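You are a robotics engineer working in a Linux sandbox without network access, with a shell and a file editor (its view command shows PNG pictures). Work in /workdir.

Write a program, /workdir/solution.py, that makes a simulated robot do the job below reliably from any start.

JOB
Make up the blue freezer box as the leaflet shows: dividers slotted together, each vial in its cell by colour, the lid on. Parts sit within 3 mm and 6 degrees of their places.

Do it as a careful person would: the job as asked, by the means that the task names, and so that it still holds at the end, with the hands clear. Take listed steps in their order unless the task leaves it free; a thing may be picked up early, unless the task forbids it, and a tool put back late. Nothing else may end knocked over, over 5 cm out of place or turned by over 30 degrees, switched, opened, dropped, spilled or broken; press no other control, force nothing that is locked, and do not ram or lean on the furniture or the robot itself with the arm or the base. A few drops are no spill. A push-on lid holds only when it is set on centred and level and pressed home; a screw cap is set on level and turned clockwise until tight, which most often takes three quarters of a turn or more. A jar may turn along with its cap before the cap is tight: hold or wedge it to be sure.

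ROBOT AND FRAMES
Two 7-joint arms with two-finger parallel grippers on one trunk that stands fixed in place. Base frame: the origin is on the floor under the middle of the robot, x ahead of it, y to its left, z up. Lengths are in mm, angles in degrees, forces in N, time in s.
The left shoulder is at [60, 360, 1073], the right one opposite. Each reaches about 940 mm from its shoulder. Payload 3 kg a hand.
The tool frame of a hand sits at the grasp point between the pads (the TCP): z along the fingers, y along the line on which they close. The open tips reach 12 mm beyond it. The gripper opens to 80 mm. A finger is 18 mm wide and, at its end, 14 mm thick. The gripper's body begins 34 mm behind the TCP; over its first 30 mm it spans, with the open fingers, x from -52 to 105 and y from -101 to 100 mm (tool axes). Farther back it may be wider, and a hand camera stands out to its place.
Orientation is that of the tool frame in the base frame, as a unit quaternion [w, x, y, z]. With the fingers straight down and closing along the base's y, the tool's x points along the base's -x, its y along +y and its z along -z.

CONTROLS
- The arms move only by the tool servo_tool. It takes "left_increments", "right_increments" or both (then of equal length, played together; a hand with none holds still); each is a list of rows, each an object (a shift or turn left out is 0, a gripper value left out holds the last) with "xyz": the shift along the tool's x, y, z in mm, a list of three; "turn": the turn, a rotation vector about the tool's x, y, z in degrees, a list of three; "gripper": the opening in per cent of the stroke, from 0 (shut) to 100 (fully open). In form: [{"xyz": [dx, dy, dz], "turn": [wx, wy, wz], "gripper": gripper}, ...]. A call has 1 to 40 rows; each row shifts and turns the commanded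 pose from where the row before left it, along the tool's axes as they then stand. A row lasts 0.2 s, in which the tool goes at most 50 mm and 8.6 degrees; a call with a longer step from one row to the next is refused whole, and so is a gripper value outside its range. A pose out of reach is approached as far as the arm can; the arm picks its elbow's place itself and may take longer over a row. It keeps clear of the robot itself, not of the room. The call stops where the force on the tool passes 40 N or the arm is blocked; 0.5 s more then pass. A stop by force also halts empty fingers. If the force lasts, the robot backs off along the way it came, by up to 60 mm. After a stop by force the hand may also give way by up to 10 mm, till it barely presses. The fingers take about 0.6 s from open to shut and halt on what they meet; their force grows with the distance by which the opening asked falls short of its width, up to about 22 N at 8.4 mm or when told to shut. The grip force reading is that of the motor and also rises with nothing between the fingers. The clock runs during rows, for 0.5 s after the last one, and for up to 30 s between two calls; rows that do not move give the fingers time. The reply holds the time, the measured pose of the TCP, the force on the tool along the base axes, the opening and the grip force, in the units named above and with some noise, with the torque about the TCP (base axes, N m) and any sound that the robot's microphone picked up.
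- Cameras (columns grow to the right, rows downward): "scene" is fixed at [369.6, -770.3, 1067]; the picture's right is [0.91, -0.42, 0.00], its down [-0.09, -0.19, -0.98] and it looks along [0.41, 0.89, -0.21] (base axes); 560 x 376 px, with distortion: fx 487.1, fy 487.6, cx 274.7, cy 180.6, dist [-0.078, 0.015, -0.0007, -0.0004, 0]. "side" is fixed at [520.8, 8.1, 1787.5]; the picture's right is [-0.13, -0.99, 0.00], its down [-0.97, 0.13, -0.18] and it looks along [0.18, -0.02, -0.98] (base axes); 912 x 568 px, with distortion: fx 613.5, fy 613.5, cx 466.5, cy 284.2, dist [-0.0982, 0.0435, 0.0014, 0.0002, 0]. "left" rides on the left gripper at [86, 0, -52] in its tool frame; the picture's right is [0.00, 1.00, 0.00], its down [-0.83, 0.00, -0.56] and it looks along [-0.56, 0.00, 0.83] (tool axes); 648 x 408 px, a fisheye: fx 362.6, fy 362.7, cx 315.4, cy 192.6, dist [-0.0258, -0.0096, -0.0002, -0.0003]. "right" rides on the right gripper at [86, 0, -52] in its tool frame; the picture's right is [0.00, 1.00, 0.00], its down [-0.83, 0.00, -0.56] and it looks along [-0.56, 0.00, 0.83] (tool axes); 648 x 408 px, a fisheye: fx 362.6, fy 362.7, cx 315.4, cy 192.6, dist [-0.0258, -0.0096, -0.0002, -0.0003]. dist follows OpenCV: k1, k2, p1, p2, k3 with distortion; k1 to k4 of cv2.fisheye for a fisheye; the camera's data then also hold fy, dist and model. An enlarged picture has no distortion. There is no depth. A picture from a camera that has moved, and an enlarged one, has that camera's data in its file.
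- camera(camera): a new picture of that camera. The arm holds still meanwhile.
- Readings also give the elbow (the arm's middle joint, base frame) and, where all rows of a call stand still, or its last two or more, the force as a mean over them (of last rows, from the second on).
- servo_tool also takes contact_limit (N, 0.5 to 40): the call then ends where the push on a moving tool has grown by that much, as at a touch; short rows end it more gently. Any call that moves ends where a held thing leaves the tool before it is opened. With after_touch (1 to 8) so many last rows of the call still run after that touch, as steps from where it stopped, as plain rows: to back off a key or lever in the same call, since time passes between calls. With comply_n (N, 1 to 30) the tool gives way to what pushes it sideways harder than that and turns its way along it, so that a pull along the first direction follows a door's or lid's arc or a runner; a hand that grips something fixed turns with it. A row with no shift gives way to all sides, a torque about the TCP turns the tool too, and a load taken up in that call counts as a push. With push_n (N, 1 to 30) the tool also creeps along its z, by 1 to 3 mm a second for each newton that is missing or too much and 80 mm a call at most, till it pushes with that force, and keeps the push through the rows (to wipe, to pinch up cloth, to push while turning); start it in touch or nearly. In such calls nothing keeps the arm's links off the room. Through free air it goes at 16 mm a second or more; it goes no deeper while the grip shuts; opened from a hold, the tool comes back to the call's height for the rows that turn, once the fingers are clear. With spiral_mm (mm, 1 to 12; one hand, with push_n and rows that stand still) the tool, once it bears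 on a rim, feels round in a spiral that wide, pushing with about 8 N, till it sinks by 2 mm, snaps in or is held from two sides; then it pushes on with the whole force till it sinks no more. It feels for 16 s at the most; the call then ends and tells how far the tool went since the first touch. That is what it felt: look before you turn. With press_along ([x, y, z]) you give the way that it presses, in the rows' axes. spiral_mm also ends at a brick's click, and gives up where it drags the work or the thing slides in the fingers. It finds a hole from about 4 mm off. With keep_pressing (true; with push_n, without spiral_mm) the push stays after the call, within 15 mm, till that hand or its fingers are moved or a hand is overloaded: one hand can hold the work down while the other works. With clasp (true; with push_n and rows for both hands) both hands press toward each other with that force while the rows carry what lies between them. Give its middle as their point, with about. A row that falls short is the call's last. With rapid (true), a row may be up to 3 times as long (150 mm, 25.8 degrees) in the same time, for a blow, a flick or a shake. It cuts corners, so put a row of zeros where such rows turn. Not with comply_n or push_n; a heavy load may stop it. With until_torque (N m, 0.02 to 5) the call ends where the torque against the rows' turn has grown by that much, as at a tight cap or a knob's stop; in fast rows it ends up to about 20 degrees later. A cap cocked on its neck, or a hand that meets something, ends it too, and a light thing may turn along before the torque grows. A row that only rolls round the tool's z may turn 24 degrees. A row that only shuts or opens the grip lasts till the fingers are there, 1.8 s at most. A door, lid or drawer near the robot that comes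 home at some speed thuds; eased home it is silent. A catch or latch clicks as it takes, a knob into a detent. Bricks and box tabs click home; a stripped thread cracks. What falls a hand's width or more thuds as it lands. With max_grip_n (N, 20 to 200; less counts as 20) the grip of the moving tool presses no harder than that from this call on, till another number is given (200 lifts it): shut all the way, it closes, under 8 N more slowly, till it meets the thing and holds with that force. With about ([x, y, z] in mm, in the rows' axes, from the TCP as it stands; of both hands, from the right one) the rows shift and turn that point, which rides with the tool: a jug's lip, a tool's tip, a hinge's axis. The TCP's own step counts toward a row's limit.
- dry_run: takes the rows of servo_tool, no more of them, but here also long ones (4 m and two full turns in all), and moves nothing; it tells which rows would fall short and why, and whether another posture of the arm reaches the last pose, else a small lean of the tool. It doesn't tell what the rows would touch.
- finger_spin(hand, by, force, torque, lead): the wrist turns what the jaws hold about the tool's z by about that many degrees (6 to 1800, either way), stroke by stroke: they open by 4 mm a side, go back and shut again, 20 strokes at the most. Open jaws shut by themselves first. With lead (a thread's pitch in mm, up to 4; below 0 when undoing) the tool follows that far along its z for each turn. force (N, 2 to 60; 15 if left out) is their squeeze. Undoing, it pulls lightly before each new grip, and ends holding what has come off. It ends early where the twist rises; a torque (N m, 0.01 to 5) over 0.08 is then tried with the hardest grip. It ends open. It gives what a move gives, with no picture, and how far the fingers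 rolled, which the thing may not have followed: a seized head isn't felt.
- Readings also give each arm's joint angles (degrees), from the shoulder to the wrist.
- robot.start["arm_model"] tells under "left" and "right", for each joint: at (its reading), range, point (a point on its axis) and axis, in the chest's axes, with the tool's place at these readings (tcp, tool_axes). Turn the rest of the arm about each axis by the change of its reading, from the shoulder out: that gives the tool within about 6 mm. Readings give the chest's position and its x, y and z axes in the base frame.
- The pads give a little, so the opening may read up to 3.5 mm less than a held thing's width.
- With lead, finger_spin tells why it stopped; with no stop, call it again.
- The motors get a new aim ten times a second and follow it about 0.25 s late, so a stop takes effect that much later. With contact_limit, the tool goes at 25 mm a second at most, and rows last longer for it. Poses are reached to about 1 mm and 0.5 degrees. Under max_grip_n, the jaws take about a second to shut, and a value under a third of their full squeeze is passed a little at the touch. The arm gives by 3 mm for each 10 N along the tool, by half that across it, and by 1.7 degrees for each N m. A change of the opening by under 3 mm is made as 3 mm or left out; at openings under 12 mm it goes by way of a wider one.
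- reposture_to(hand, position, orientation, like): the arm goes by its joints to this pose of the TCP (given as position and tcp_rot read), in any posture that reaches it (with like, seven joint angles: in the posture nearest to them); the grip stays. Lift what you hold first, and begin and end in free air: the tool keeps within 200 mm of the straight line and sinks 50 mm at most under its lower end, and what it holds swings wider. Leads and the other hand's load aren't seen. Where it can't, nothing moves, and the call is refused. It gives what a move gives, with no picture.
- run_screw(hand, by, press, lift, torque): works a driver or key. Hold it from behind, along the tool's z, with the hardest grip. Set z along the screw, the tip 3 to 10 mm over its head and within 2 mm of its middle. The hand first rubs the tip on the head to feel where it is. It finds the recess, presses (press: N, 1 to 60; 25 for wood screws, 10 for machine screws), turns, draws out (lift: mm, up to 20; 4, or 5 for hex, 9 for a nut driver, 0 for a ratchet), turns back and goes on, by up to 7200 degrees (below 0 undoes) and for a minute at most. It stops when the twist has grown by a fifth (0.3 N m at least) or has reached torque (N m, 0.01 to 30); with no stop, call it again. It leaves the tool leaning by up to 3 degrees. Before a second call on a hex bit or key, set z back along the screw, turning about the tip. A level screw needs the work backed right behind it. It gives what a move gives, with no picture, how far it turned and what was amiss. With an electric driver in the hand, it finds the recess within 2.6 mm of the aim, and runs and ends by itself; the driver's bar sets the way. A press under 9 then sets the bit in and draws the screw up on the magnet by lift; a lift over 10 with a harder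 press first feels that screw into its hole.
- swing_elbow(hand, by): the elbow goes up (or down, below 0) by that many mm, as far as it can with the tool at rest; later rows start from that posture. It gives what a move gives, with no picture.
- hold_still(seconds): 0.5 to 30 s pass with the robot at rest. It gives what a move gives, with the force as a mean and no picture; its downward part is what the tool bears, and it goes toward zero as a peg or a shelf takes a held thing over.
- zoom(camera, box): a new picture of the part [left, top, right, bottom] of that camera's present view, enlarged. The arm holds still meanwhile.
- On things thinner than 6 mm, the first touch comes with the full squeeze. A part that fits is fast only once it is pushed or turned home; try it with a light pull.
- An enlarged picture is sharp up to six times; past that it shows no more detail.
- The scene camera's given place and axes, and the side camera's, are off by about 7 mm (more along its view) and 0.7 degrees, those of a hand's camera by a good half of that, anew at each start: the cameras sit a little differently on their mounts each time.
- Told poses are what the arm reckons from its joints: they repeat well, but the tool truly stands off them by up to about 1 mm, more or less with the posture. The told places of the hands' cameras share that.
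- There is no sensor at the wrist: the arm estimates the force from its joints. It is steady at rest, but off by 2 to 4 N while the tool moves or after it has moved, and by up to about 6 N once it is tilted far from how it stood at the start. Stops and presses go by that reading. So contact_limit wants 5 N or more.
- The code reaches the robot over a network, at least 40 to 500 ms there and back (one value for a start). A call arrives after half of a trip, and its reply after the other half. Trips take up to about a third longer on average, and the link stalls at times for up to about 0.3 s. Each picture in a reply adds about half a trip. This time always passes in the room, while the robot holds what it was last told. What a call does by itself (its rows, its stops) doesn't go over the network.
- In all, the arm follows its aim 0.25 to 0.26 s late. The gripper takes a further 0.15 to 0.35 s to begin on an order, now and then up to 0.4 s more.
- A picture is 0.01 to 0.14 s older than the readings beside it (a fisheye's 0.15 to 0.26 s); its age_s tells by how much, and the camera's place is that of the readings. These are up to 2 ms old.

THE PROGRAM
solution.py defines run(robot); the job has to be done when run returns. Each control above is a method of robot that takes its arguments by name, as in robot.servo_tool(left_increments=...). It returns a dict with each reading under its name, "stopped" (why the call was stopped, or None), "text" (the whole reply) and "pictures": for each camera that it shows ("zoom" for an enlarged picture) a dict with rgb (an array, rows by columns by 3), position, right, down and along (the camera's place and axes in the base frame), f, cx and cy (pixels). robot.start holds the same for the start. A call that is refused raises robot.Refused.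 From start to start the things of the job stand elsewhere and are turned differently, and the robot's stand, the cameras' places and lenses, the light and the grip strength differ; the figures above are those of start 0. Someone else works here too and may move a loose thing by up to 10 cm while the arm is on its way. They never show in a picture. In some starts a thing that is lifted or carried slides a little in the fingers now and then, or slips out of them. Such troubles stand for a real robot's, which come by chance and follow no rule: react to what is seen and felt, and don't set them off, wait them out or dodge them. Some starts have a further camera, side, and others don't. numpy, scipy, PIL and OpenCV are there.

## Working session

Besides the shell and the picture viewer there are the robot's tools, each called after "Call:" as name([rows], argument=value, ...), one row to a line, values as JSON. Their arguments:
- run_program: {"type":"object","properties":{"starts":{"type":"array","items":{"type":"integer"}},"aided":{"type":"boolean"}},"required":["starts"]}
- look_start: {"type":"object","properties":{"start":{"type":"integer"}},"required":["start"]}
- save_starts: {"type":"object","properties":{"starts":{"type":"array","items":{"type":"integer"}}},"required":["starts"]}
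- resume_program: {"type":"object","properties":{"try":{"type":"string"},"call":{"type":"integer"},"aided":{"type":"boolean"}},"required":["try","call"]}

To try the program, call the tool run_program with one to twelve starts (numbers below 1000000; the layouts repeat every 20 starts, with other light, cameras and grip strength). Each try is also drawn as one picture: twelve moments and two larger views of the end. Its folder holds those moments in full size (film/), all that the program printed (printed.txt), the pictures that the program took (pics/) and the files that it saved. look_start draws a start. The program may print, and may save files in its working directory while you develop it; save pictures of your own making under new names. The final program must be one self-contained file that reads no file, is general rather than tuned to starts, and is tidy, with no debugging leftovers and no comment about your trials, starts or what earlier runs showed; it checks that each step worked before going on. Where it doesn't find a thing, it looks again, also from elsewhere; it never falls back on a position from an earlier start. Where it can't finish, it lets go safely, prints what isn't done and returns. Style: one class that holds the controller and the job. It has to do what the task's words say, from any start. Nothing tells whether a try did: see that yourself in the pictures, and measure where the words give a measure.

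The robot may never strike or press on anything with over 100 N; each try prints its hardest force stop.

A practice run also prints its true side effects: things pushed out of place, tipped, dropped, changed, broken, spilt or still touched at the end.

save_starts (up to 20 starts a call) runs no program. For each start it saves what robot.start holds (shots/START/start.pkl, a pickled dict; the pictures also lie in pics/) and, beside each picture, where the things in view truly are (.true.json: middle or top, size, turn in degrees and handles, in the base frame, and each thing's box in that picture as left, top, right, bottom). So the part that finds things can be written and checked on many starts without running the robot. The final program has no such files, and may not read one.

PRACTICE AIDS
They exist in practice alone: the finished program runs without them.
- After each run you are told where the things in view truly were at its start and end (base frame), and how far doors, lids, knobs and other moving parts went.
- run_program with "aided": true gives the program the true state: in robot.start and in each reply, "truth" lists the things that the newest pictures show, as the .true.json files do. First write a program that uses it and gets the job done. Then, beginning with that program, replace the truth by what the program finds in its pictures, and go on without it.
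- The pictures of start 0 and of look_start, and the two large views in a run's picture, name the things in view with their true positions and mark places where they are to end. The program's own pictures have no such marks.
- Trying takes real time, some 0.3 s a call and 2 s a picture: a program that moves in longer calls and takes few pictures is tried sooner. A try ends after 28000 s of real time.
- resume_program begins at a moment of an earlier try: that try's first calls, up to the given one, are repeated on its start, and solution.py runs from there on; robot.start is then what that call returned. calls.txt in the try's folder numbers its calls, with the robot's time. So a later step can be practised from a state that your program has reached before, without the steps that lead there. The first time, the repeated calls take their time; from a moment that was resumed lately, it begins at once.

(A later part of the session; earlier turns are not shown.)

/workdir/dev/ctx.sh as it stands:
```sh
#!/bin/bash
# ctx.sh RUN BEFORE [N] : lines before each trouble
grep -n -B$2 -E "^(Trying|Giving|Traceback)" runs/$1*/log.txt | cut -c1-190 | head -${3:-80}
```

Call:
run_program(starts=[60,65,66,67,68,69,71,72,73,74,75,76], aided=true)

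```text
start 60: the program ran to its end; ended at 885 s after 572 calls; force stops 0; side effects: none; picture: runs/017_start60/film.png
truly, at the start (base frame, mm): long divider middle [762.0, 241.0, 770.0], turned -94.0 degrees; long divider middle [800.0, 239.0, 770.0], turned -94.0 degrees; short divider middle [683.0, 292.0, 770.0], turned -94.0 degrees; short divider middle [677.0, 202.0, 770.0], turned -94.0 degrees; short divider middle [723.0, 289.0, 770.0], turned -94.0 degrees; short divider middle [717.0, 199.0, 770.0], turned -94.0 degrees; red vial middle [687.0, -163.0, 781.0], turned -88.0 degrees; yellow vial middle [689.0, -203.0, 781.0], turned -88.0 degrees; purple vial middle [690.0, -243.0, 781.0], turned -88.0 degrees; green vial middle [648.0, -262.0, 771.0], turned 117.0 degrees; purple vial middle [726.0, -182.0, 781.0], turned -88.0 degrees; red vial middle [727.0, -222.0, 781.0], turned -88.0 degrees; yellow vial middle [729.0, -262.0, 781.0], turned -88.0 degrees; box lid middle [807.0, -219.0, 783.0], turned -88.0 degrees; vial board middle [755.0, -221.0, 755.0], turned -88.0 degrees; divider board middle [730.0, 243.0, 751.0], turned -94.0 degrees
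truly, at the end (base frame, mm): long divider middle [780.0, 0.0, 782.0], turned -90.0 degrees; long divider middle [757.0, 0.0, 782.0], turned -90.0 degrees; short divider middle [769.0, -34.0, 782.0], turned 0.0 degrees; short divider middle [769.0, -12.0, 782.0], turned 0.0 degrees; short divider middle [769.0, 33.0, 782.0], turned 0.0 degrees; short divider middle [769.0, 11.0, 782.0], turned 0.0 degrees; red vial middle [791.0, 22.0, 793.0], turned -69.0 degrees; yellow vial middle [769.0, 45.0, 793.0], turned -76.0 degrees; purple vial middle [747.0, 23.0, 793.0], turned -11.0 degrees; green vial middle [769.0, 0.0, 793.0], turned 112.0 degrees; purple vial middle [791.0, -23.0, 793.0], turned -106.0 degrees; red vial middle [746.0, -22.0, 793.0], turned -94.0 degrees; yellow vial middle [770.0, -44.0, 793.0], turned -20.0 degrees; box lid middle [769.0, -1.0, 811.0], turned -90.0 degrees
The freezer box is made up.
real 1321 cpu 61 sim 885.1

start 65: the program ran to its end; ended at 1110 s after 688 calls; force stops 0; side effects: none; picture: runs/017_start65/film.png
truly, at the start (base frame, mm): long divider middle [681.0, 344.0, 770.0], turned -82.0 degrees; long divider middle [718.0, 350.0, 770.0], turned -82.0 degrees; short divider middle [593.0, 378.0, 770.0], turned -82.0 degrees; short divider middle [606.0, 289.0, 770.0], turned -82.0 degrees; short divider middle [633.0, 383.0, 770.0], turned -82.0 degrees; short divider middle [645.0, 294.0, 770.0], turned -82.0 degrees; red vial middle [596.0, -8.0, 748.0], turned 3.0 degrees; yellow vial middle [581.0, -108.0, 781.0], turned -87.0 degrees; purple vial middle [584.0, -148.0, 781.0], turned -87.0 degrees; green vial middle [586.0, -188.0, 781.0], turned -87.0 degrees; purple vial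 middle [618.0, -86.0, 781.0], turned -87.0 degrees; red vial middle [620.0, -126.0, 781.0], turned -87.0 degrees; yellow vial middle [538.0, -216.0, 771.0], turned 107.0 degrees; box lid middle [700.0, -121.0, 783.0], turned -87.0 degrees; vial board middle [648.0, -124.0, 755.0], turned -87.0 degrees; divider board middle [649.0, 340.0, 751.0], turned -82.0 degrees
truly, at the end (base frame, mm): long divider middle [680.0, 101.0, 782.0], turned -90.0 degrees; long divider middle [657.0, 101.0, 782.0], turned -90.0 degrees; short divider middle [668.0, 67.0, 782.0], turned 0.0 degrees; short divider middle [668.0, 89.0, 782.0], turned -1.0 degrees; short divider middle [668.0, 112.0, 782.0], turned 0.0 degrees; short divider middle [668.0, 134.0, 782.0], turned 0.0 degrees; red vial middle [646.0, 78.0, 793.0], turned -56.0 degrees; yellow vial middle [668.0, 56.0, 793.0], turned -83.0 degrees; purple vial middle [691.0, 78.0, 793.0], turned -78.0 degrees; green vial middle [667.0, 100.0, 793.0], turned -45.0 degrees; purple vial middle [647.0, 123.0, 793.0], turned -19.0 degrees; red vial middle [691.0, 123.0, 793.0], turned -32.0 degrees; yellow vial middle [669.0, 145.0, 793.0], turned 125.0 degrees; box lid middle [669.0, 101.0, 811.0], turned -90.0 degrees; divider board middle [649.0, 340.0, 751.0], turned -82.0 degrees
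Trying again: the short divider slipped from the fingers.
Trying again: the short divider is not where it was.
Trying again: the short divider slipped from the fingers.
The freezer box is made up.
real 1793 cpu 284 sim 1110.4

start 66: the program ran to its end; ended at 936 s after 574 calls; force stops 0; side effects: none; picture: runs/017_start66/film.png
truly, at the start (base frame, mm): long divider middle [661.0, 241.0, 770.0], turned -82.0 degrees; long divider middle [699.0, 246.0, 770.0], turned -82.0 degrees; short divider middle [574.0, 273.0, 770.0], turned -82.0 degrees; short divider middle [587.0, 184.0, 770.0], turned -82.0 degrees; short divider middle [613.0, 279.0, 770.0], turned -82.0 degrees; short divider middle [626.0, 190.0, 770.0], turned -82.0 degrees; red vial middle [643.0, -119.0, 753.0], turned 31.0 degrees; yellow vial middle [598.0, -208.0, 781.0], turned -93.0 degrees; purple vial middle [596.0, -248.0, 781.0], turned -93.0 degrees; green vial middle [594.0, -288.0, 781.0], turned -93.0 degrees; purple vial middle [637.0, -190.0, 781.0], turned -93.0 degrees; red vial middle [635.0, -230.0, 781.0], turned -93.0 degrees; yellow vial middle [524.0, -251.0, 748.0], turned 90.0 degrees; box lid middle [715.0, -235.0, 783.0], turned -93.0 degrees; vial board middle [663.0, -232.0, 755.0], turned -93.0 degrees; divider board middle [630.0, 236.0, 751.0], turned -82.0 degrees
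truly, at the end (base frame, mm): long divider middle [680.0, 0.0, 782.0], turned -90.0 degrees; long divider middle [658.0, 0.0, 782.0], turned -90.0 degrees; short divider middle [669.0, -33.0, 782.0], turned 0.0 degrees; short divider middle [669.0, -11.0, 782.0], turned -180.0 degrees; short divider middle [669.0, 34.0, 782.0], turned 0.0 degrees; short divider middle [669.0, 12.0, 782.0], turned 0.0 degrees; red vial middle [646.0, -22.0, 793.0], turned -132.0 degrees; yellow vial middle [669.0, 46.0, 793.0], turned -164.0 degrees; purple vial middle [645.0, 23.0, 793.0], turned -107.0 degrees; green vial middle [668.0, 1.0, 793.0], turned -131.0 degrees; purple vial middle [691.0, -21.0, 793.0], turned -72.0 degrees; red vial middle [691.0, 23.0, 793.0], turned -96.0 degrees; yellow vial middle [669.0, -44.0, 793.0], turned 10.0 degrees; box lid middle [669.0, 1.0, 811.0], turned -90.0 degrees; divider board middle [630.0, 236.0, 751.0], turned -82.0 degrees; vial board middle [663.0, -232.0, 755.0], turned -93.0 degrees
The freezer box is made up.
real 1477 cpu 188 sim 936.2

start 67: the program ran to its end; ended at 732 s after 526 calls; force stops 0; side effects: none; picture: runs/017_start67/film.png
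truly, at the start (base frame, mm): long divider middle [774.0, 189.0, 770.0], turned -80.0 degrees; long divider middle [812.0, 195.0, 770.0], turned -80.0 degrees; short divider middle [686.0, 219.0, 770.0], turned -80.0 degrees; short divider middle [701.0, 131.0, 770.0], turned -80.0 degrees; short divider middle [725.0, 226.0, 770.0], turned -80.0 degrees; short divider middle [740.0, 137.0, 770.0], turned -80.0 degrees; red vial middle [690.0, -213.0, 781.0], turned -98.0 degrees; yellow vial middle [685.0, -253.0, 781.0], turned -98.0 degrees; purple vial middle [679.0, -292.0, 781.0], turned -98.0 degrees; green vial middle [674.0, -332.0, 781.0], turned -98.0 degrees; purple vial middle [725.0, -238.0, 781.0], turned -98.0 degrees; red vial middle [720.0, -278.0, 781.0], turned -98.0 degrees; yellow vial middle [714.0, -317.0, 781.0], turned -98.0 degrees; box lid middle [799.0, -288.0, 783.0], turned -98.0 degrees; divider board middle [743.0, 183.0, 751.0], turned -80.0 degrees; freezer box middle [768.0, -50.0, 775.0], turned -90.0 degrees
truly, at the end (base frame, mm): long divider middle [780.0, -50.0, 782.0], turned -90.0 degrees; long divider middle [757.0, -50.0, 782.0], turned -90.0 degrees; short divider middle [768.0, -61.0, 782.0], turned 0.0 degrees; short divider middle [768.0, -39.0, 782.0], turned 0.0 degrees; short divider middle [768.0, -83.0, 782.0], turned 0.0 degrees; short divider middle [769.0, -16.0, 782.0], turned 0.0 degrees; red vial middle [791.0, -28.0, 793.0], turned -108.0 degrees; yellow vial middle [769.0, -4.0, 793.0], turned -160.0 degrees; purple vial middle [746.0, -27.0, 793.0], turned -21.0 degrees; green vial middle [768.0, -50.0, 793.0], turned -135.0 degrees; purple vial middle [791.0, -72.0, 793.0], turned -120.0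 degrees; red vial middle [746.0, -71.0, 793.0], turned -111.0 degrees; yellow vial middle [769.0, -94.0, 793.0], turned -19.0 degrees; box lid middle [769.0, -50.0, 811.0], turned -90.0 degrees
The freezer box is made up.
real 1156 cpu 61 sim 732.1

start 68: the program ran to its end; ended at 840 s after 558 calls; force stops 0; side effects: none; picture: runs/017_start68/film.png
truly, at the start (base frame, mm): long divider middle [750.0, 200.0, 770.0], turned -72.0 degrees; long divider middle [786.0, 212.0, 770.0], turned -72.0 degrees; short divider middle [658.0, 218.0, 770.0], turned -72.0 degrees; short divider middle [685.0, 132.0, 770.0], turned -72.0 degrees; short divider middle [696.0, 230.0, 770.0], turned -72.0 degrees; short divider middle [723.0, 145.0, 770.0], turned -72.0 degrees; red vial middle [682.0, -220.0, 781.0], turned -90.0 degrees; yellow vial middle [682.0, -260.0, 781.0], turned -90.0 degrees; purple vial middle [682.0, -300.0, 781.0], turned -90.0 degrees; green vial middle [682.0, -340.0, 781.0], turned -90.0 degrees; purple vial middle [681.0, -180.0, 771.0], turned -127.0 degrees; red vial middle [720.0, -280.0, 781.0], turned -90.0 degrees; yellow vial middle [720.0, -320.0, 781.0], turned -90.0 degrees; box lid middle [800.0, -280.0, 783.0], turned -90.0 degrees; divider board middle [719.0, 190.0, 751.0], turned -72.0 degrees; freezer box middle [768.0, -50.0, 775.0], turned -90.0 degrees
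truly, at the end (base frame, mm): long divider middle [780.0, -50.0, 782.0], turned -90.0 degrees; long divider middle [757.0, -50.0, 782.0], turned -90.0 degrees; short divider middle [769.0, -61.0, 782.0], turned 0.0 degrees; short divider middle [769.0, -39.0, 782.0], turned 0.0 degrees; short divider middle [768.0, -84.0, 782.0], turned 0.0 degrees; short divider middle [769.0, -17.0, 782.0], turned 0.0 degrees; red vial middle [791.0, -29.0, 793.0], turned -105.0 degrees; yellow vial middle [768.0, -5.0, 793.0], turned -157.0 degrees; purple vial middle [746.0, -28.0, 793.0], turned -3.0 degrees; green vial middle [768.0, -50.0, 793.0], turned -126.0 degrees; purple vial middle [791.0, -73.0, 793.0], turned -131.0 degrees; red vial middle [746.0, -73.0, 793.0], turned -8.0 degrees; yellow vial middle [768.0, -95.0, 793.0], turned -15.0 degrees; box lid middle [769.0, -51.0, 811.0], turned -90.0 degrees
The freezer box is made up.
real 1292 cpu 63 sim 840.3

start 69: the program ran to its end; ended at 867 s after 589 calls; force stops 0; side effects: none; picture: runs/017_start69/film.png
truly, at the start (base frame, mm): long divider middle [721.0, 188.0, 770.0], turned -77.0 degrees; long divider middle [758.0, 197.0, 770.0], turned -77.0 degrees; short divider middle [631.0, 212.0, 770.0], turned -77.0 degrees; short divider middle [652.0, 125.0, 770.0], turned -77.0 degrees; short divider middle [670.0, 222.0, 770.0], turned -77.0 degrees; short divider middle [691.0, 134.0, 770.0], turned -77.0 degrees; red vial middle [632.0, -220.0, 781.0], turned -90.0 degrees; yellow vial middle [632.0, -260.0, 781.0], turned -90.0 degrees; purple vial middle [632.0, -300.0, 781.0], turned -90.0 degrees; green vial middle [567.0, -323.0, 748.0], turned -14.0 degrees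; purple vial middle [630.0, -184.0, 771.0], turned -137.0 degrees; red vial middle [670.0, -280.0, 781.0], turned -90.0 degrees; yellow vial middle [670.0, -320.0, 781.0], turned -90.0 degrees; box lid middle [750.0, -255.0, 783.0], turned -76.0 degrees; divider board middle [690.0, 180.0, 751.0], turned -77.0 degrees; vial board middle [698.0, -280.0, 755.0], turned -90.0 degrees
truly, at the end (base frame, mm): long divider middle [730.0, -50.0, 782.0], turned -90.0 degrees; long divider middle [708.0, -50.0, 782.0], turned -90.0 degrees; short divider middle [719.0, -83.0, 782.0], turned 0.0 degrees; short divider middle [719.0, -61.0, 782.0], turned -180.0 degrees; short divider middle [718.0, -16.0, 782.0], turned 0.0 degrees; short divider middle [719.0, -38.0, 782.0], turned 0.0 degrees; red vial middle [742.0, -27.0, 793.0], turned -106.0 degrees; yellow vial middle [718.0, -3.0, 793.0], turned -154.0 degrees; purple vial middle [695.0, -27.0, 793.0], turned -7.0 degrees; green vial middle [718.0, -49.0, 793.0], turned -179.0 degrees; purple vial middle [741.0, -72.0, 793.0], turned -120.0 degrees; red vial middle [696.0, -73.0, 793.0], turned -2.0 degrees; yellow vial middle [718.0, -94.0, 793.0], turned -18.0 degrees; box lid middle [719.0, -49.0, 811.0], turned 90.0 degrees; vial board middle [698.0, -280.0, 755.0], turned -90.0 degrees
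The freezer box is made up.
real 1349 cpu 67 sim 866.5

start 71: the program ran to its end; ended at 812 s after 576 calls; force stops 0; side effects: none; picture: runs/017_start71/film.png
truly, at the start (base frame, mm): long divider middle [773.0, 358.0, 770.0], turned -75.0 degrees; long divider middle [810.0, 368.0, 770.0], turned -75.0 degrees; short divider middle [682.0, 380.0, 770.0], turned -75.0 degrees; short divider middle [706.0, 293.0, 770.0], turned -75.0 degrees; short divider middle [721.0, 390.0, 770.0], turned -75.0 degrees; short divider middle [744.0, 303.0, 770.0], turned -75.0 degrees; red vial middle [699.0, -9.0, 748.0], turned 174.0 degrees; yellow vial middle [686.0, -109.0, 781.0], turned -98.0 degrees; purple vial middle [680.0, -148.0, 781.0], turned -98.0 degrees; green vial middle [649.0, -198.0, 781.0], turned -163.0 degrees; purple vial middle [727.0, -94.0, 781.0], turned -98.0 degrees; red vial middle [721.0, -134.0, 781.0], turned -98.0 degrees; yellow vial middle [731.0, -253.0, 748.0], turned 172.0 degrees; box lid middle [811.0, -104.0, 783.0], turned 67.0 degrees; vial board middle [748.0, -138.0, 755.0], turned -98.0 degrees; freezer box middle [768.0, 100.0, 775.0], turned -90.0 degrees
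truly, at the end (base frame, mm): long divider middle [780.0, 100.0, 782.0], turned -90.0 degrees; long divider middle [758.0, 100.0, 782.0], turned -90.0 degrees; short divider middle [769.0, 66.0, 782.0], turned 0.0 degrees; short divider middle [769.0, 89.0, 782.0], turned 0.0 degrees; short divider middle [769.0, 133.0, 782.0], turned 0.0 degrees; short divider middle [769.0, 111.0, 782.0], turned 0.0 degrees; red vial middle [746.0, 77.0, 793.0], turned 138.0 degrees; yellow vial middle [770.0, 145.0, 793.0], turned -58.0 degrees; purple vial middle [746.0, 123.0, 793.0], turned -61.0 degrees; green vial middle [768.0, 101.0, 793.0], turned -125.0 degrees; purple vial middle [792.0, 78.0, 793.0], turned -66.0 degrees; red vial middle [792.0, 122.0, 793.0], turned -34.0 degrees; yellow vial middle [769.0, 55.0, 793.0], turned -71.0 degrees; box lid middle [769.0, 99.0, 811.0], turned 90.0 degrees
The freezer box is made up.
real 1386 cpu 166 sim 811.8

start 72: the program ran to its end; ended at 817 s after 560 calls; force stops 0; side effects: none; picture: runs/017_start72/film.png
truly, at the start (base frame, mm): long divider middle [780.0, 385.0, 770.0], turned -90.0 degrees; long divider middle [818.0, 385.0, 770.0], turned -90.0 degrees; short divider middle [698.0, 430.0, 770.0], turned -90.0 degrees; short divider middle [698.0, 340.0, 770.0], turned -90.0 degrees; short divider middle [738.0, 430.0, 770.0], turned -90.0 degrees; short divider middle [738.0, 340.0, 770.0], turned -90.0 degrees; red vial middle [682.0, -20.0, 781.0], turned -90.0 degrees; yellow vial middle [682.0, -60.0, 781.0], turned -90.0 degrees; purple vial middle [682.0, -100.0, 781.0], turned -90.0 degrees; green vial middle [682.0, -140.0, 781.0], turned -90.0 degrees; purple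 vial middle [744.0, 23.0, 771.0], turned -131.0 degrees; red vial middle [720.0, -80.0, 781.0], turned -90.0 degrees; yellow vial middle [720.0, -120.0, 781.0], turned -90.0 degrees; box lid middle [800.0, -80.0, 783.0], turned -90.0 degrees; vial board middle [748.0, -80.0, 755.0], turned -90.0 degrees
truly, at the end (base frame, mm): long divider middle [780.0, 151.0, 782.0], turned 90.0 degrees; long divider middle [757.0, 151.0, 782.0], turned 90.0 degrees; short divider middle [768.0, 140.0, 782.0], turned 180.0 degrees; short divider middle [768.0, 185.0, 782.0], turned 0.0 degrees; short divider middle [768.0, 162.0, 782.0], turned 180.0 degrees; short divider middle [769.0, 117.0, 782.0], turned 0.0 degrees; red vial middle [791.0, 173.0, 793.0], turned -66.0 degrees; yellow vial middle [769.0, 196.0, 793.0], turned -80.0 degrees; purple vial middle [747.0, 173.0, 793.0], turned -60.0 degrees; green vial middle [768.0, 151.0, 793.0], turned -30.0 degrees; purple vial middle [791.0, 129.0, 793.0], turned -133.0 degrees; red vial middle [747.0, 128.0, 793.0], turned -52.0 degrees; yellow vial middle [769.0, 107.0, 793.0], turned -37.0 degrees; box lid middle [769.0, 152.0, 811.0], turned -90.0 degrees
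The freezer box is made up.
real 1281 cpu 61 sim 817.3

start 73: the program ran to its end; ended at 842 s after 566 calls; force stops 0; side effects: none; picture: runs/017_start73/film.png
truly, at the start (base frame, mm): long divider middle [699.0, 234.0, 770.0], turned -82.0 degrees; long divider middle [736.0, 239.0, 770.0], turned -82.0 degrees; short divider middle [611.0, 267.0, 770.0], turned -82.0 degrees; short divider middle [623.0, 178.0, 770.0], turned -82.0 degrees; short divider middle [651.0, 273.0, 770.0], turned -82.0 degrees; short divider middle [663.0, 183.0, 770.0], turned -82.0 degrees; red vial middle [588.0, -129.0, 771.0], turned -111.0 degrees; yellow vial middle [582.0, -210.0, 781.0], turned -90.0 degrees; purple vial middle [582.0, -250.0, 781.0], turned -90.0 degrees; green vial middle [516.0, -273.0, 748.0], turned -91.0 degrees; purple vial middle [633.0, -129.0, 771.0], turned -114.0 degrees; red vial middle [620.0, -230.0, 781.0], turned -90.0 degrees; yellow vial middle [644.0, -328.0, 771.0], turned 108.0 degrees; box lid middle [716.0, -242.0, 783.0], turned -161.0 degrees; freezer box middle [668.0, 0.0, 775.0], turned -90.0 degrees; divider board middle [667.0, 229.0, 751.0], turned -82.0 degrees
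truly, at the end (base frame, mm): long divider middle [680.0, 0.0, 782.0], turned -90.0 degrees; long divider middle [657.0, 0.0, 782.0], turned -90.0 degrees; short divider middle [669.0, -33.0, 782.0], turned 0.0 degrees; short divider middle [669.0, -11.0, 782.0], turned 0.0 degrees; short divider middle [669.0, 34.0, 782.0], turned 0.0 degrees; short divider middle [669.0, 11.0, 782.0], turned 0.0 degrees; red vial middle [647.0, -22.0, 793.0], turned -46.0 degrees; yellow vial middle [669.0, -45.0, 793.0], turned -109.0 degrees; purple vial middle [647.0, 23.0, 793.0], turned -17.0 degrees; green vial middle [668.0, 1.0, 793.0], turned 104.0 degrees; purple vial middle [692.0, -22.0, 793.0], turned -112.0 degrees; red vial middle [691.0, 23.0, 793.0], turned -73.0 degrees; yellow vial middle [669.0, 45.0, 793.0], turned 74.0 degrees; box lid middle [669.0, 1.0, 811.0], turned -90.0 degrees; vial board middle [648.0, -230.0, 755.0], turned -90.0 degrees; divider board middle [667.0, 229.0, 751.0], turned -82.0 degrees
The freezer box is made up.
real 1327 cpu 69 sim 841.6

start 74: the program ran to its end; ended at 565 s after 304 calls; force stops 0; side effects: cb box on the floor; cb long0 on the floor; cb short1 on the floor; picture: runs/017_start74/film.png
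truly, at the start (base frame, mm): long divider middle [701.0, 236.0, 770.0], turned -80.0 degrees; long divider middle [739.0, 242.0, 770.0], turned -80.0 degrees; short divider middle [613.0, 265.0, 770.0], turned -80.0 degrees; short divider middle [629.0, 177.0, 770.0], turned -80.0 degrees; short divider middle [652.0, 272.0, 770.0], turned -80.0 degrees; short divider middle [668.0, 184.0, 770.0], turned -80.0 degrees; red vial middle [649.0, -128.0, 771.0], turned -141.0 degrees; yellow vial middle [630.0, -208.0, 781.0], turned -92.0 degrees; purple vial middle [629.0, -248.0, 781.0], turned -92.0 degrees; green vial middle [653.0, -345.0, 748.0], turned 174.0 degrees; purple vial middle [669.0, -189.0, 781.0], turned -92.0 degrees; red vial middle [667.0, -229.0, 781.0], turned -92.0 degrees; yellow vial middle [600.0, -305.0, 781.0], turned -45.0 degrees; box lid middle [750.0, -219.0, 783.0], turned 75.0 degrees; vial board middle [695.0, -230.0, 755.0], turned -92.0 degrees; divider board middle [670.0, 230.0, 751.0], turned -80.0 degrees
truly, at the end (base frame, mm): long divider middle [482.0, 799.0, 1.0], turned 97.0 degrees; long divider middle [431.0, 670.0, 24.0], turned -2.0 degrees; short divider middle [613.0, 265.0, 770.0], turned -80.0 degrees; short divider middle [299.0, -640.0, 1.0], turned -126.0 degrees; short divider middle [652.0, 272.0, 770.0], turned -80.0 degrees; short divider middle [668.0, 184.0, 770.0], turned -80.0 degrees; red vial middle [649.0, -128.0, 771.0], turned -141.0 degrees; yellow vial middle [630.0, -208.0, 781.0], turned -92.0 degrees; purple vial middle [629.0, -248.0, 781.0], turned -92.0 degrees; green vial middle [653.0, -345.0, 748.0], turned 174.0 degrees; purple vial middle [669.0, -189.0, 781.0], turned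 -92.0 degrees; red vial middle [667.0, -229.0, 781.0], turned -92.0 degrees; yellow vial middle [600.0, -305.0, 781.0], turned -45.0 degrees; box lid middle [750.0, -219.0, 783.0], turned 75.0 degrees; divider board middle [670.0, 230.0, 751.0], turned -80.0 degrees; vial board middle [695.0, -230.0, 755.0], turned -92.0 degrees
ing again: the box is not where it was.
Trying again: the box is not where it was.
Trying again: the box is not where it was.
Trying again: the left hand fell short.
Giving up: the short divider would not go in.
Not in place: short divider, short divider, short divider, short divider, red vial, purple vial, green vial, yellow vial, yellow vial, purple vial, red vial, lid.
real 912 cpu 53 sim 564.8

start 75: the program ran to its end; ended at 932 s after 570 calls; force stops 0; side effects: none; picture: runs/017_start75/film.png
truly, at the start (base frame, mm): long divider middle [680.0, 285.0, 770.0], turned -90.0 degrees; long divider middle [718.0, 285.0, 770.0], turned -90.0 degrees; short divider middle [598.0, 330.0, 770.0], turned -90.0 degrees; short divider middle [598.0, 240.0, 770.0], turned -90.0 degrees; short divider middle [638.0, 330.0, 770.0], turned -90.0 degrees; short divider middle [638.0, 240.0, 770.0], turned -90.0 degrees; red vial middle [582.0, -120.0, 781.0], turned -90.0 degrees; yellow vial middle [582.0, -160.0, 781.0], turned -90.0 degrees; purple vial middle [582.0, -200.0, 781.0], turned -90.0 degrees; green vial middle [582.0, -240.0, 781.0], turned -90.0 degrees; purple vial middle [622.0, -85.0, 771.0], turned -76.0 degrees; red vial middle [620.0, -180.0, 781.0], turned -90.0 degrees; yellow vial middle [535.0, -218.0, 771.0], turned -76.0 degrees; box lid middle [700.0, -180.0, 783.0], turned -90.0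 degrees; divider board middle [648.0, 285.0, 751.0], turned -90.0 degrees; freezer box middle [668.0, 50.0, 775.0], turned -90.0 degrees
truly, at the end (base frame, mm): long divider middle [680.0, 51.0, 782.0], turned -90.0 degrees; long divider middle [657.0, 51.0, 782.0], turned -90.0 degrees; short divider middle [669.0, 17.0, 782.0], turned 0.0 degrees; short divider middle [668.0, 40.0, 782.0], turned 0.0 degrees; short divider middle [669.0, 84.0, 782.0], turned 0.0 degrees; short divider middle [669.0, 62.0, 782.0], turned 0.0 degrees; red vial middle [691.0, 73.0, 793.0], turned -79.0 degrees; yellow vial middle [668.0, 95.0, 793.0], turned -79.0 degrees; purple vial middle [646.0, 72.0, 793.0], turned -22.0 degrees; green vial middle [669.0, 50.0, 793.0], turned -43.0 degrees; purple vial middle [691.0, 28.0, 793.0], turned -71.0 degrees; red vial middle [646.0, 28.0, 793.0], turned -113.0 degrees; yellow vial middle [669.0, 6.0, 793.0], turned -56.0 degrees; box lid middle [669.0, 51.0, 811.0], turned -90.0 degrees; divider board middle [648.0, 285.0, 751.0], turned -90.0 degrees; vial board middle [648.0, -180.0, 755.0], turned -90.0 degrees
Trying again: the box is not where it was.
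The freezer box is made up.
real 1317 cpu 62 sim 932.0

start 76: the program ran to its end; ended at 808 s after 531 calls; force stops 0; side effects: none; picture: runs/017_start76/film.png
truly, at the start (base frame, mm): long divider middle [613.0, 302.0, 770.0], turned -86.0 degrees; long divider middle [651.0, 305.0, 770.0], turned -86.0 degrees; short divider middle [529.0, 342.0, 770.0], turned -86.0 degrees; short divider middle [535.0, 252.0, 770.0], turned -86.0 degrees; short divider middle [569.0, 345.0, 770.0], turned -86.0 degrees; short divider middle [575.0, 255.0, 770.0], turned -86.0 degrees; red vial middle [534.0, -87.0, 771.0], turned 112.0 degrees; yellow vial middle [542.0, -162.0, 781.0], turned -72.0 degrees; purple vial middle [555.0, -200.0, 781.0], turned -72.0 degrees; green vial middle [542.0, -248.0, 781.0], turned 107.0 degrees; purple vial middle [572.0, -131.0, 781.0], turned -72.0 degrees; red vial middle [585.0, -169.0, 781.0], turned -72.0 degrees; yellow vial middle [597.0, -207.0, 781.0], turned -72.0 degrees; box lid middle [661.0, -143.0, 783.0], turned -72.0 degrees; vial board middle [611.0, -160.0, 755.0], turned -72.0 degrees; divider board middle [582.0, 300.0, 751.0], turned -86.0 degrees
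truly, at the end (base frame, mm): long divider middle [630.0, 51.0, 782.0], turned -90.0 degrees; long divider middle [607.0, 51.0, 782.0], turned -90.0 degrees; short divider middle [618.0, 17.0, 782.0], turned 0.0 degrees; short divider middle [619.0, 39.0, 782.0], turned 0.0 degrees; short divider middle [619.0, 84.0, 782.0], turned 0.0 degrees; short divider middle [619.0, 62.0, 782.0], turned 0.0 degrees; red vial middle [641.0, 73.0, 793.0], turned 122.0 degrees; yellow vial middle [619.0, 96.0, 793.0], turned -58.0 degrees; purple vial middle [595.0, 74.0, 793.0], turned 0.0 degrees; green vial middle [619.0, 50.0, 793.0], turned 102.0 degrees; purple vial middle [641.0, 28.0, 793.0], turned -16.0 degrees; red vial middle [597.0, 28.0, 793.0], turned -92.0 degrees; yellow vial middle [619.0, 6.0, 793.0], turned -18.0 degrees; box lid middle [619.0, 51.0, 811.0], turned -90.0 degrees; divider board middle [582.0, 300.0, 751.0], turned -86.0 degrees; vial board middle [611.0, -160.0, 755.0], turned -72.0 degrees
The freezer box is made up.
real 1256 cpu 61 sim 807.6
```

```bash
cd /workdir; grep -n -E "^(Trying|Giving)" runs/017_start74/log.txt | head -3; dev/ctx.sh 017_start74 30 60
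```

```text
157:Trying again: the box is not where it was.
192:Trying again: the box is not where it was.
212:Trying again: the box is not where it was.
127-   [103] fit set_in  long divider n=2 q=0.94 at [729.96  -0.35 763.14] yaw -89.9 lean 0.2 d [-0.3   0.62 -0.23] [ 0.22 -0.06  0.05]
128-   [104] t=154.0 servo left [728.8, -0.6, 930.5] w 13.6 F [1.0, -1.0, 0.3]  
129-   [105] t=155.1 servo left [728.7, -0.8, 930.9] w 13.6 F [-0.3, -1.2, 0.2]  
130-   [106] t=156.8 repos left [738.7, 241.6, 930.8] w 13.6 F [-0.3, 0.1, 1.7]  
131-   [107] t=158.2 servo left [738.2, 241.0, 860.9] w 13.6 F [-0.5, -0.6, 1.0]  
132-   [109] fit pick  long divider n=1 q=0.87 at [739.32 243.45 750.68] yaw -79.6 lean 1.4 d [-1.6  -0.05 -0.01] [-0.46 -0.02  0.05]
133-   [110] t=160.8 servo left [737.7, 242.3, 810.9] w 13.6 F [0.6, -0.7, 1.6]  
134-   [111] t=163.2 servo left [738.1, 242.4, 790.9] w 13.6 F [-0.1, 0.4, 2.1] {'contact_limit': 10} 
135-   [112] t=164.4 servo left [738.1, 242.4, 791.0] w 1.4 F [-0.3, 0.3, 1.9]  
136-   [113] t=166.0 servo left [737.8, 242.8, 820.9] w 1.4 F [-0.9, -0.3, 1.3]  
137-   [114] t=167.4 servo left [737.4, 243.0, 880.5] w 1.4 F [-0.2, -0.8, 0.2]  
138-   [115] t=170.7 servo left [707.4, -1.2, 881.0] w 1.4 F [-1.3, 0.0, 1.3]  
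139-   [116] t=171.7 servo left [706.8, -1.1, 856.9] w 1.4 F [1.3, 0.2, 2.0]  
140-   [119] fit follow_box  box n=2 q=0.71 at [718.53  -0.5  763.17] yaw -90.0 lean 0.0 d [-0.13  0.55 -0.21] [-0.   -0.   -0.03]
141-   [119] fit look_at_box  box n=1 q=0.80 at [718.58   0.73 763.78] yaw -90.0 lean 0.0 d [-1.24  0.05  0.61] [ 0.   -0.01 -0.01]
142-   [119] fit look_at_box  box n=1 q=0.89 at [718.84  -0.09 762.75] yaw -89.9 lean 0.0 d [-0.41  0.33 -0.42] [-0.04  0.    0.02]
143-   [119] fit measure_load  long divider n=2 q=0.81 at [707.05  -1.36 817.43] yaw -89.6 lean 0.3 d [0.57 0.47 0.01] [-0.45 -0.04  0.38]
144-   [120] t=175.2 servo left [707.1, -0.0, 841.6] w 1.4 F [0.2, 0.0, 1.5] {'contact_limit': 12} 
145-   [123] fit follow_box  box n=2 q=0.67 at [718.4   -0.51 763.25] yaw -89.9 lean 0.0 d [ 0.01 -0.12  0.08] [-0.   -0.    0.06]
146-   [123] fit look_at_box  box n=1 q=0.81 at [718.41   0.73 763.91] yaw -89.9 lean 0.0 d [-1.24  0.01  0.66] [ 0.   -0.01 -0.02]
147-   [123] fit look_at_box  box n=1 q=0.86 at [718.7   -0.12 762.86] yaw -89.9 lean 0.0 d [-0.39  0.32 -0.39] [-0.04  0.01 -0.  ]
148-   [123] fit measure_load  long divider n=2 q=0.85 at [707.16  -0.58 802.59] yaw -89.6 lean 0.3 d [ 0.23 -0.31  0.16] [0.03 0.02 0.  ]
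149-   [124] t=178.3 servo left [707.2, 0.0, 839.2] w 1.4 F [-0.5, 0.3, 0.9] {'contact_limit': 10} 
150-   [125] t=179.3 servo left [707.3, -0.4, 836.4] w 1.4 F [-0.1, 1.0, 0.5] {'contact_limit': 10} 
151-   [126] t=180.3 servo left [707.1, -0.2, 834.4] w 1.4 F [-0.5, 1.3, 0.0] {'contact_limit': 10} 
152-   [127] t=183.1 servo left [707.6, 0.0, 806.7] w 1.4 F [0.0, -0.5, 0.5] {'contact_limit': 10} 
153-   [128] t=184.2 servo left [707.4, -0.7, 802.9] w 1.4 F [-0.2, 0.2, 0.7] {'contact_limit': 10} 
154-   [129] t=185.6 servo left [707.4, -0.7, 803.0] w 12.6 F [0.0, 0.3, 1.1]  
155-   [130] t=187.3 servo left [706.7, -0.8, 856.3] w 12.6 F [-0.4, 0.6, 0.9]  
156-   [133] fit follow_box  box n=2 q=0.22 at [718.33   2.   763.29] yaw -90.0 lean 0.0 d [-2.51 -0.07  0.04] [ 0.    0.   -0.08]
157:Trying again: the box is not where it was.
--
162-   [142] t=203.4 repos right [702.4, 14.0, 1008.2] w 79.9 F [2.0, 1.1, -0.1]  
163-   [145] t=206.7 repos right [600.8, 51.9, 972.3] w 79.9 F [1.9, 1.5, -0.6]  
164-   [147] fit follow_box  box n=4 q=0.26 at [716.73  -0.07 763.21] yaw -89.3 lean 0.0 d [-0.44 -1.67 -0.04] [0.   0.   0.56]
165-   [147] fit <genexpr>  box n=4 q=0.43 at [ 440.87 -204.    698.48] yaw -75.0 lean 0.0 d [-0.   -2.42 -7.18] [-0.03  0.01 -1.66]
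166-   [147] fit follow_box  box n=4 q=0.38 at [ 439.83 -204.63  763.26] yaw -75.5 lean 0.0 d [ 0.34 -1.17  0.  ] [ 0.   -0.   -0.47]
167-   [147] fit <genexpr>  divider board n=4 q=0.79 at [668.32 231.2  740.55] yaw -79.8 lean 0.0 d [-1.89 -0.38 -0.18] [ 0.01  0.02 -0.07]
168-   [147] fit <genexpr>  vial board n=4 q=0.72 at [ 693.38 -229.77  740.97] yaw -91.7 lean 0.0 d [-0.02 -0.38 -0.02] [-0.   -0.    0.09]
169-   [147] fit take_stock  short divider n=4 q=0.78 at [626.77 177.9  750.47] yaw -79.8 lean 0.5 d [-2.74 -0.19 -0.35] [-0.03 -0.01  0.01]
170-   [147] fit take_stock  short divider n=4 q=0.76 at [610.62 266.82 751.01] yaw -80.0 lean 0.2 d [-1.91 -0.45  0.21] [-0.26  0.02 -0.01]
171-   [147] fit take_stock  short divider n=4 q=0.77 at [667.11 185.74 750.68] yaw -79.8 lean 0.8 d [-3.28 -0.26 -0.12] [0.12 0.1  0.  ]
172-   [147] fit take_stock red vial n=4 q=0.80 at [ 666.95 -232.11  749.98] yaw 0.0 lean 1.6 d [-0.61 -1.3  -0.05] [-0.14  0.69  0.  ]
173-   [147] fit take_stock purple vial n=4 q=0.81 at [ 668.2  -191.69  749.96] yaw 0.0 lean 1.1 d [-0.65 -1.55 -0.05] [-0.09 -0.18 -0.  ]
174-   [147] fit take_stock purple vial n=4 q=0.86 at [ 627.04 -250.05  750.04] yaw -0.0 lean 0.9 d [-1.08 -0.75  0.03] [-0.06  0.32 -0.  ]
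175-   [147] fit take_stock red vial n=4 q=0.75 at [ 647.66 -129.77  740.29] yaw 0.0 lean 0.6 d [-0.32 -1.76  0.23] [-0.11  0.21 -0.  ]
176-   [147] fit take_stock yellow vial n=4 q=0.83 at [ 629.42 -210.4   749.69] yaw -0.0 lean 0.9 d [-0.3  -2.42 -0.56] [0.14 0.25 0.  ]
177-   [147] fit take_stock blue lid n=4 q=0.76 at [ 749.09 -220.16  749.91] yaw 75.5 lean 0.2 d [-1.53  0.56  0.57] [-0.1   0.47  0.18]
178-   [148] t=216.5 servo right [600.9, 52.0, 972.0] w 12.2 F [1.8, 1.5, -0.6]  
179-   [149] t=220.5 repos right [627.1, 178.6, 931.5] w 12.2 F [1.0, -0.9, -0.3]  
180-   [150] t=221.9 servo right [627.1, 178.4, 862.2] w 12.2 F [3.5, 0.6, 0.5]  
181-   [152] fit pick  short divider n=1 q=0.87 at [627.87 177.66 750.46] yaw 100.5 lean 0.3 d [-0.43 -0.95 -0.  ] [-0.16  0.01  0.38]
182-   [153] t=224.4 servo right [628.3, 178.3, 811.8] w 12.2 F [-0.5, 0.1, 0.0]  
183-   [154] t=226.6 servo right [628.2, 178.5, 792.0] w 12.2 F [1.4, 2.6, -0.8] {'contact_limit': 10} 
184-   [155] t=228.0 servo right [628.1, 178.4, 792.0] w 1.7 F [2.1, 2.3, -0.8]  
185-   [156] t=229.7 servo right [628.1, 178.7, 822.5] w 1.7 F [0.9, 1.2, -0.5]  
186-   [157] t=230.9 servo right [628.0, 179.0, 882.3] w 1.7 F [2.6, 2.3, -1.0]  
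187-   [158] t=236.9 servo right [442.6, -214.7, 882.0] w 1.7 F [1.9, 0.8, -0.5]  
188-   [159] t=237.7 servo right [442.4, -215.7, 869.5] w 1.7 F [-0.9, 1.0, -0.3]  
189-   [160] t=242.3 servo left [429.9, 413.7, 1070.5] w 79.6 F [0.3, 0.7, 1.2]   thud, thud
```

View /workdir/runs/017_start74/film.png

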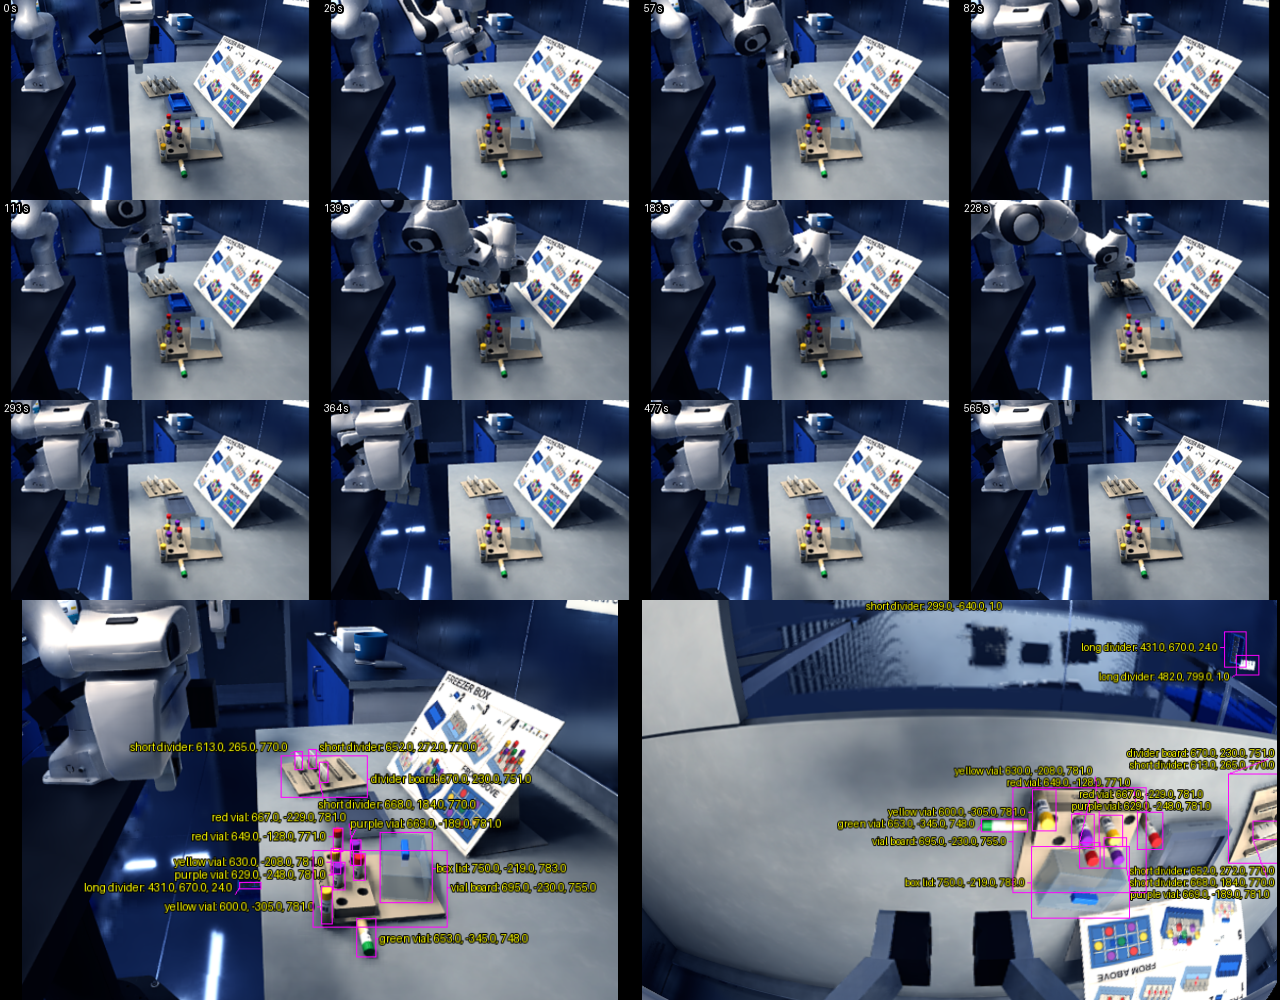

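```bash
cd /workdir && ls runs/017_start74/pics | grep png | sed -n 28,52p | tr '\n' ' '; sed -n 120,136p runs/017_start74/calls.txt | cut -c1-160; FULL=1 QUIET=1 OLD=1 COLS=2 python3 dev/replay.py 017_start74 123 134 follow_box; sed -n 108,127p runs/017_start74/log.txt | cut -c1-170; sed -n 157,162p runs/017_start74/log.txt | cut -c1-170
```

```text
088_right.png 095_zoom.png 108_zoom.png 109_zoom.png 113_zoom.png 114_zoom.png 124_zoom.png 125_zoom.png 132_zoom.png 142_zoom.png 143_zoom.png 147_zoom.png 148_zoom.png 158_zoom.png 159_zoom.png 165_right.png 168_right.png 172_right.png 175_right.png 181_zoom.png 194_zoom.png 195_zoom.png 199_left.png 203_left.png 206_left.png 120 175.2 s servo_tool
121 176.3 s hold_still
122 176.4 s zoom
123 176.6 s zoom
124 178.3 s servo_tool
125 179.3 s servo_tool
126 180.3 s servo_tool
127 183.1 s servo_tool
128 184.2 s servo_tool
129 185.6 s servo_tool
130 187.3 s servo_tool
131 188.4 s hold_still
132 188.6 s zoom
133 188.8 s zoom
134 190.4 s servo_tool
135 193.3 s reposture_to
136 195.6 s reposture_to
   [89] fit follow_box  box n=2 q=0.75 at [717.83   0.25 763.1 ] yaw -89.9 lean 0.0 d [1.75 0.46 0.14] [-0.02 -0.    0.22]
   [89] fit look_at_box  box n=1 q=0.82 at [717.89   1.25 763.75] yaw -89.9 lean 0.0 d [-1.01  0.06  0.65] [-0.   -0.02 -0.04]
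   [89] fit look_at_box  box n=1 q=0.89 at [718.13   0.57 762.81] yaw -89.8 lean 0.1 d [-0.31  0.33 -0.28] [-0.06  0.02  0.02]
   [89] fit measure_load  long divider n=2 q=0.84 at [729.11   2.22 817.16] yaw -89.8 lean 0.3 d [-0.44  0.44 -0.06] [-0.23 -0.14  0.33]
   [90] t=138.2 servo left [728.5, -0.5, 841.8] w 1.4 F [0.1, -0.2, 1.7] {'contact_limit': 12} 
   [93] fit follow_box  box n=2 q=0.73 at [717.7   -0.14 763.37] yaw -89.9 lean 0.0 d [ 0.38 -0.13  0.28] [-0.   -0.01 -0.07]
   [93] fit look_at_box  box n=1 q=0.85 at [717.74   1.08 764.  ] yaw -90.0 lean 0.0 d [-1.22  0.04  0.63] [-0.   -0.01 -0.05]
   [93] fit look_at_box  box n=1 q=0.91 at [718.     0.2  763.04] yaw -89.9 lean 0.0 d [-0.34  0.31 -0.33] [-0.01 -0.02  0.01]
   [93] fit measure_load  long divider n=2 q=0.83 at [728.83   0.31 802.4 ] yaw -89.7 lean 0.3 d [0.09 0.07 0.04] [-0.09  0.16  0.09]
   [94] t=141.3 servo left [728.9, -0.4, 839.4] w 1.4 F [-0.3, 0.2, 1.9] {'contact_limit': 10} 
   [95] t=142.3 servo left [728.7, -1.2, 836.7] w 1.4 F [-0.4, 0.8, 2.3] {'contact_limit': 10} 
   [96] t=143.3 servo left [728.6, -1.3, 834.6] w 1.4 F [-0.1, 0.4, 2.2] {'contact_limit': 10} 
   [97] t=146.2 servo left [728.3, -0.9, 806.9] w 1.4 F [-1.1, 0.2, 1.1] {'contact_limit': 10} 
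   [98] t=147.2 servo left [729.1, -0.8, 803.2] w 1.4 F [0.1, 1.2, 1.3] {'contact_limit': 10} 
   [99] t=148.6 servo left [728.8, -0.8, 803.0] w 13.3 F [-1.0, 0.9, 1.2]  
   [100] t=150.2 servo left [729.4, -0.9, 856.6] w 13.6 F [-0.1, -0.2, 1.0]  
   [103] fit follow_box  box n=2 q=0.71 at [717.97  -0.63 763.38] yaw -89.9 lean 0.0 d [0.49 0.28 0.  ] [-0.02 -0.01  0.  ]
   [103] fit look_at_box  box n=1 q=0.85 at [717.97   0.7  763.66] yaw -90.0 lean 0.0 d [-1.34  0.    0.29] [-0.01 -0.03 -0.05]
   [103] fit look_at_box  box n=1 q=0.91 at [718.75  -0.01 762.75] yaw -89.9 lean 0.1 d [-0.62  0.82 -0.63] [-0.08 -0.01  0.07]
   [103] fit set_in  long divider n=2 q=0.94 at [729.96  -0.35 763.14] yaw -89.9 lean 0.2 d [-0.3   0.62 -0.23] [ 0.22 -0.06  0.05]
Trying again: the box is not where it was.
   [134] t=190.4 servo left [707.2, 0.2, 930.5] w 12.6 F [-0.4, -0.5, -0.7]  
   [135] t=193.3 repos left [429.2, 414.0, 1070.9] w 12.6 F [-0.1, 0.2, 0.4]  
   [136] t=195.6 repos right [737.8, -127.1, 971.8] w 79.9 F [0.6, 2.5, 0.8]  
   [139] t=199.7 repos right [652.4, -35.6, 997.0] w 79.9 F [0.5, 1.6, 1.0]  
   [142] t=203.4 repos right [702.4, 14.0, 1008.2] w 79.9 F [2.0, 1.1, -0.1]  
```

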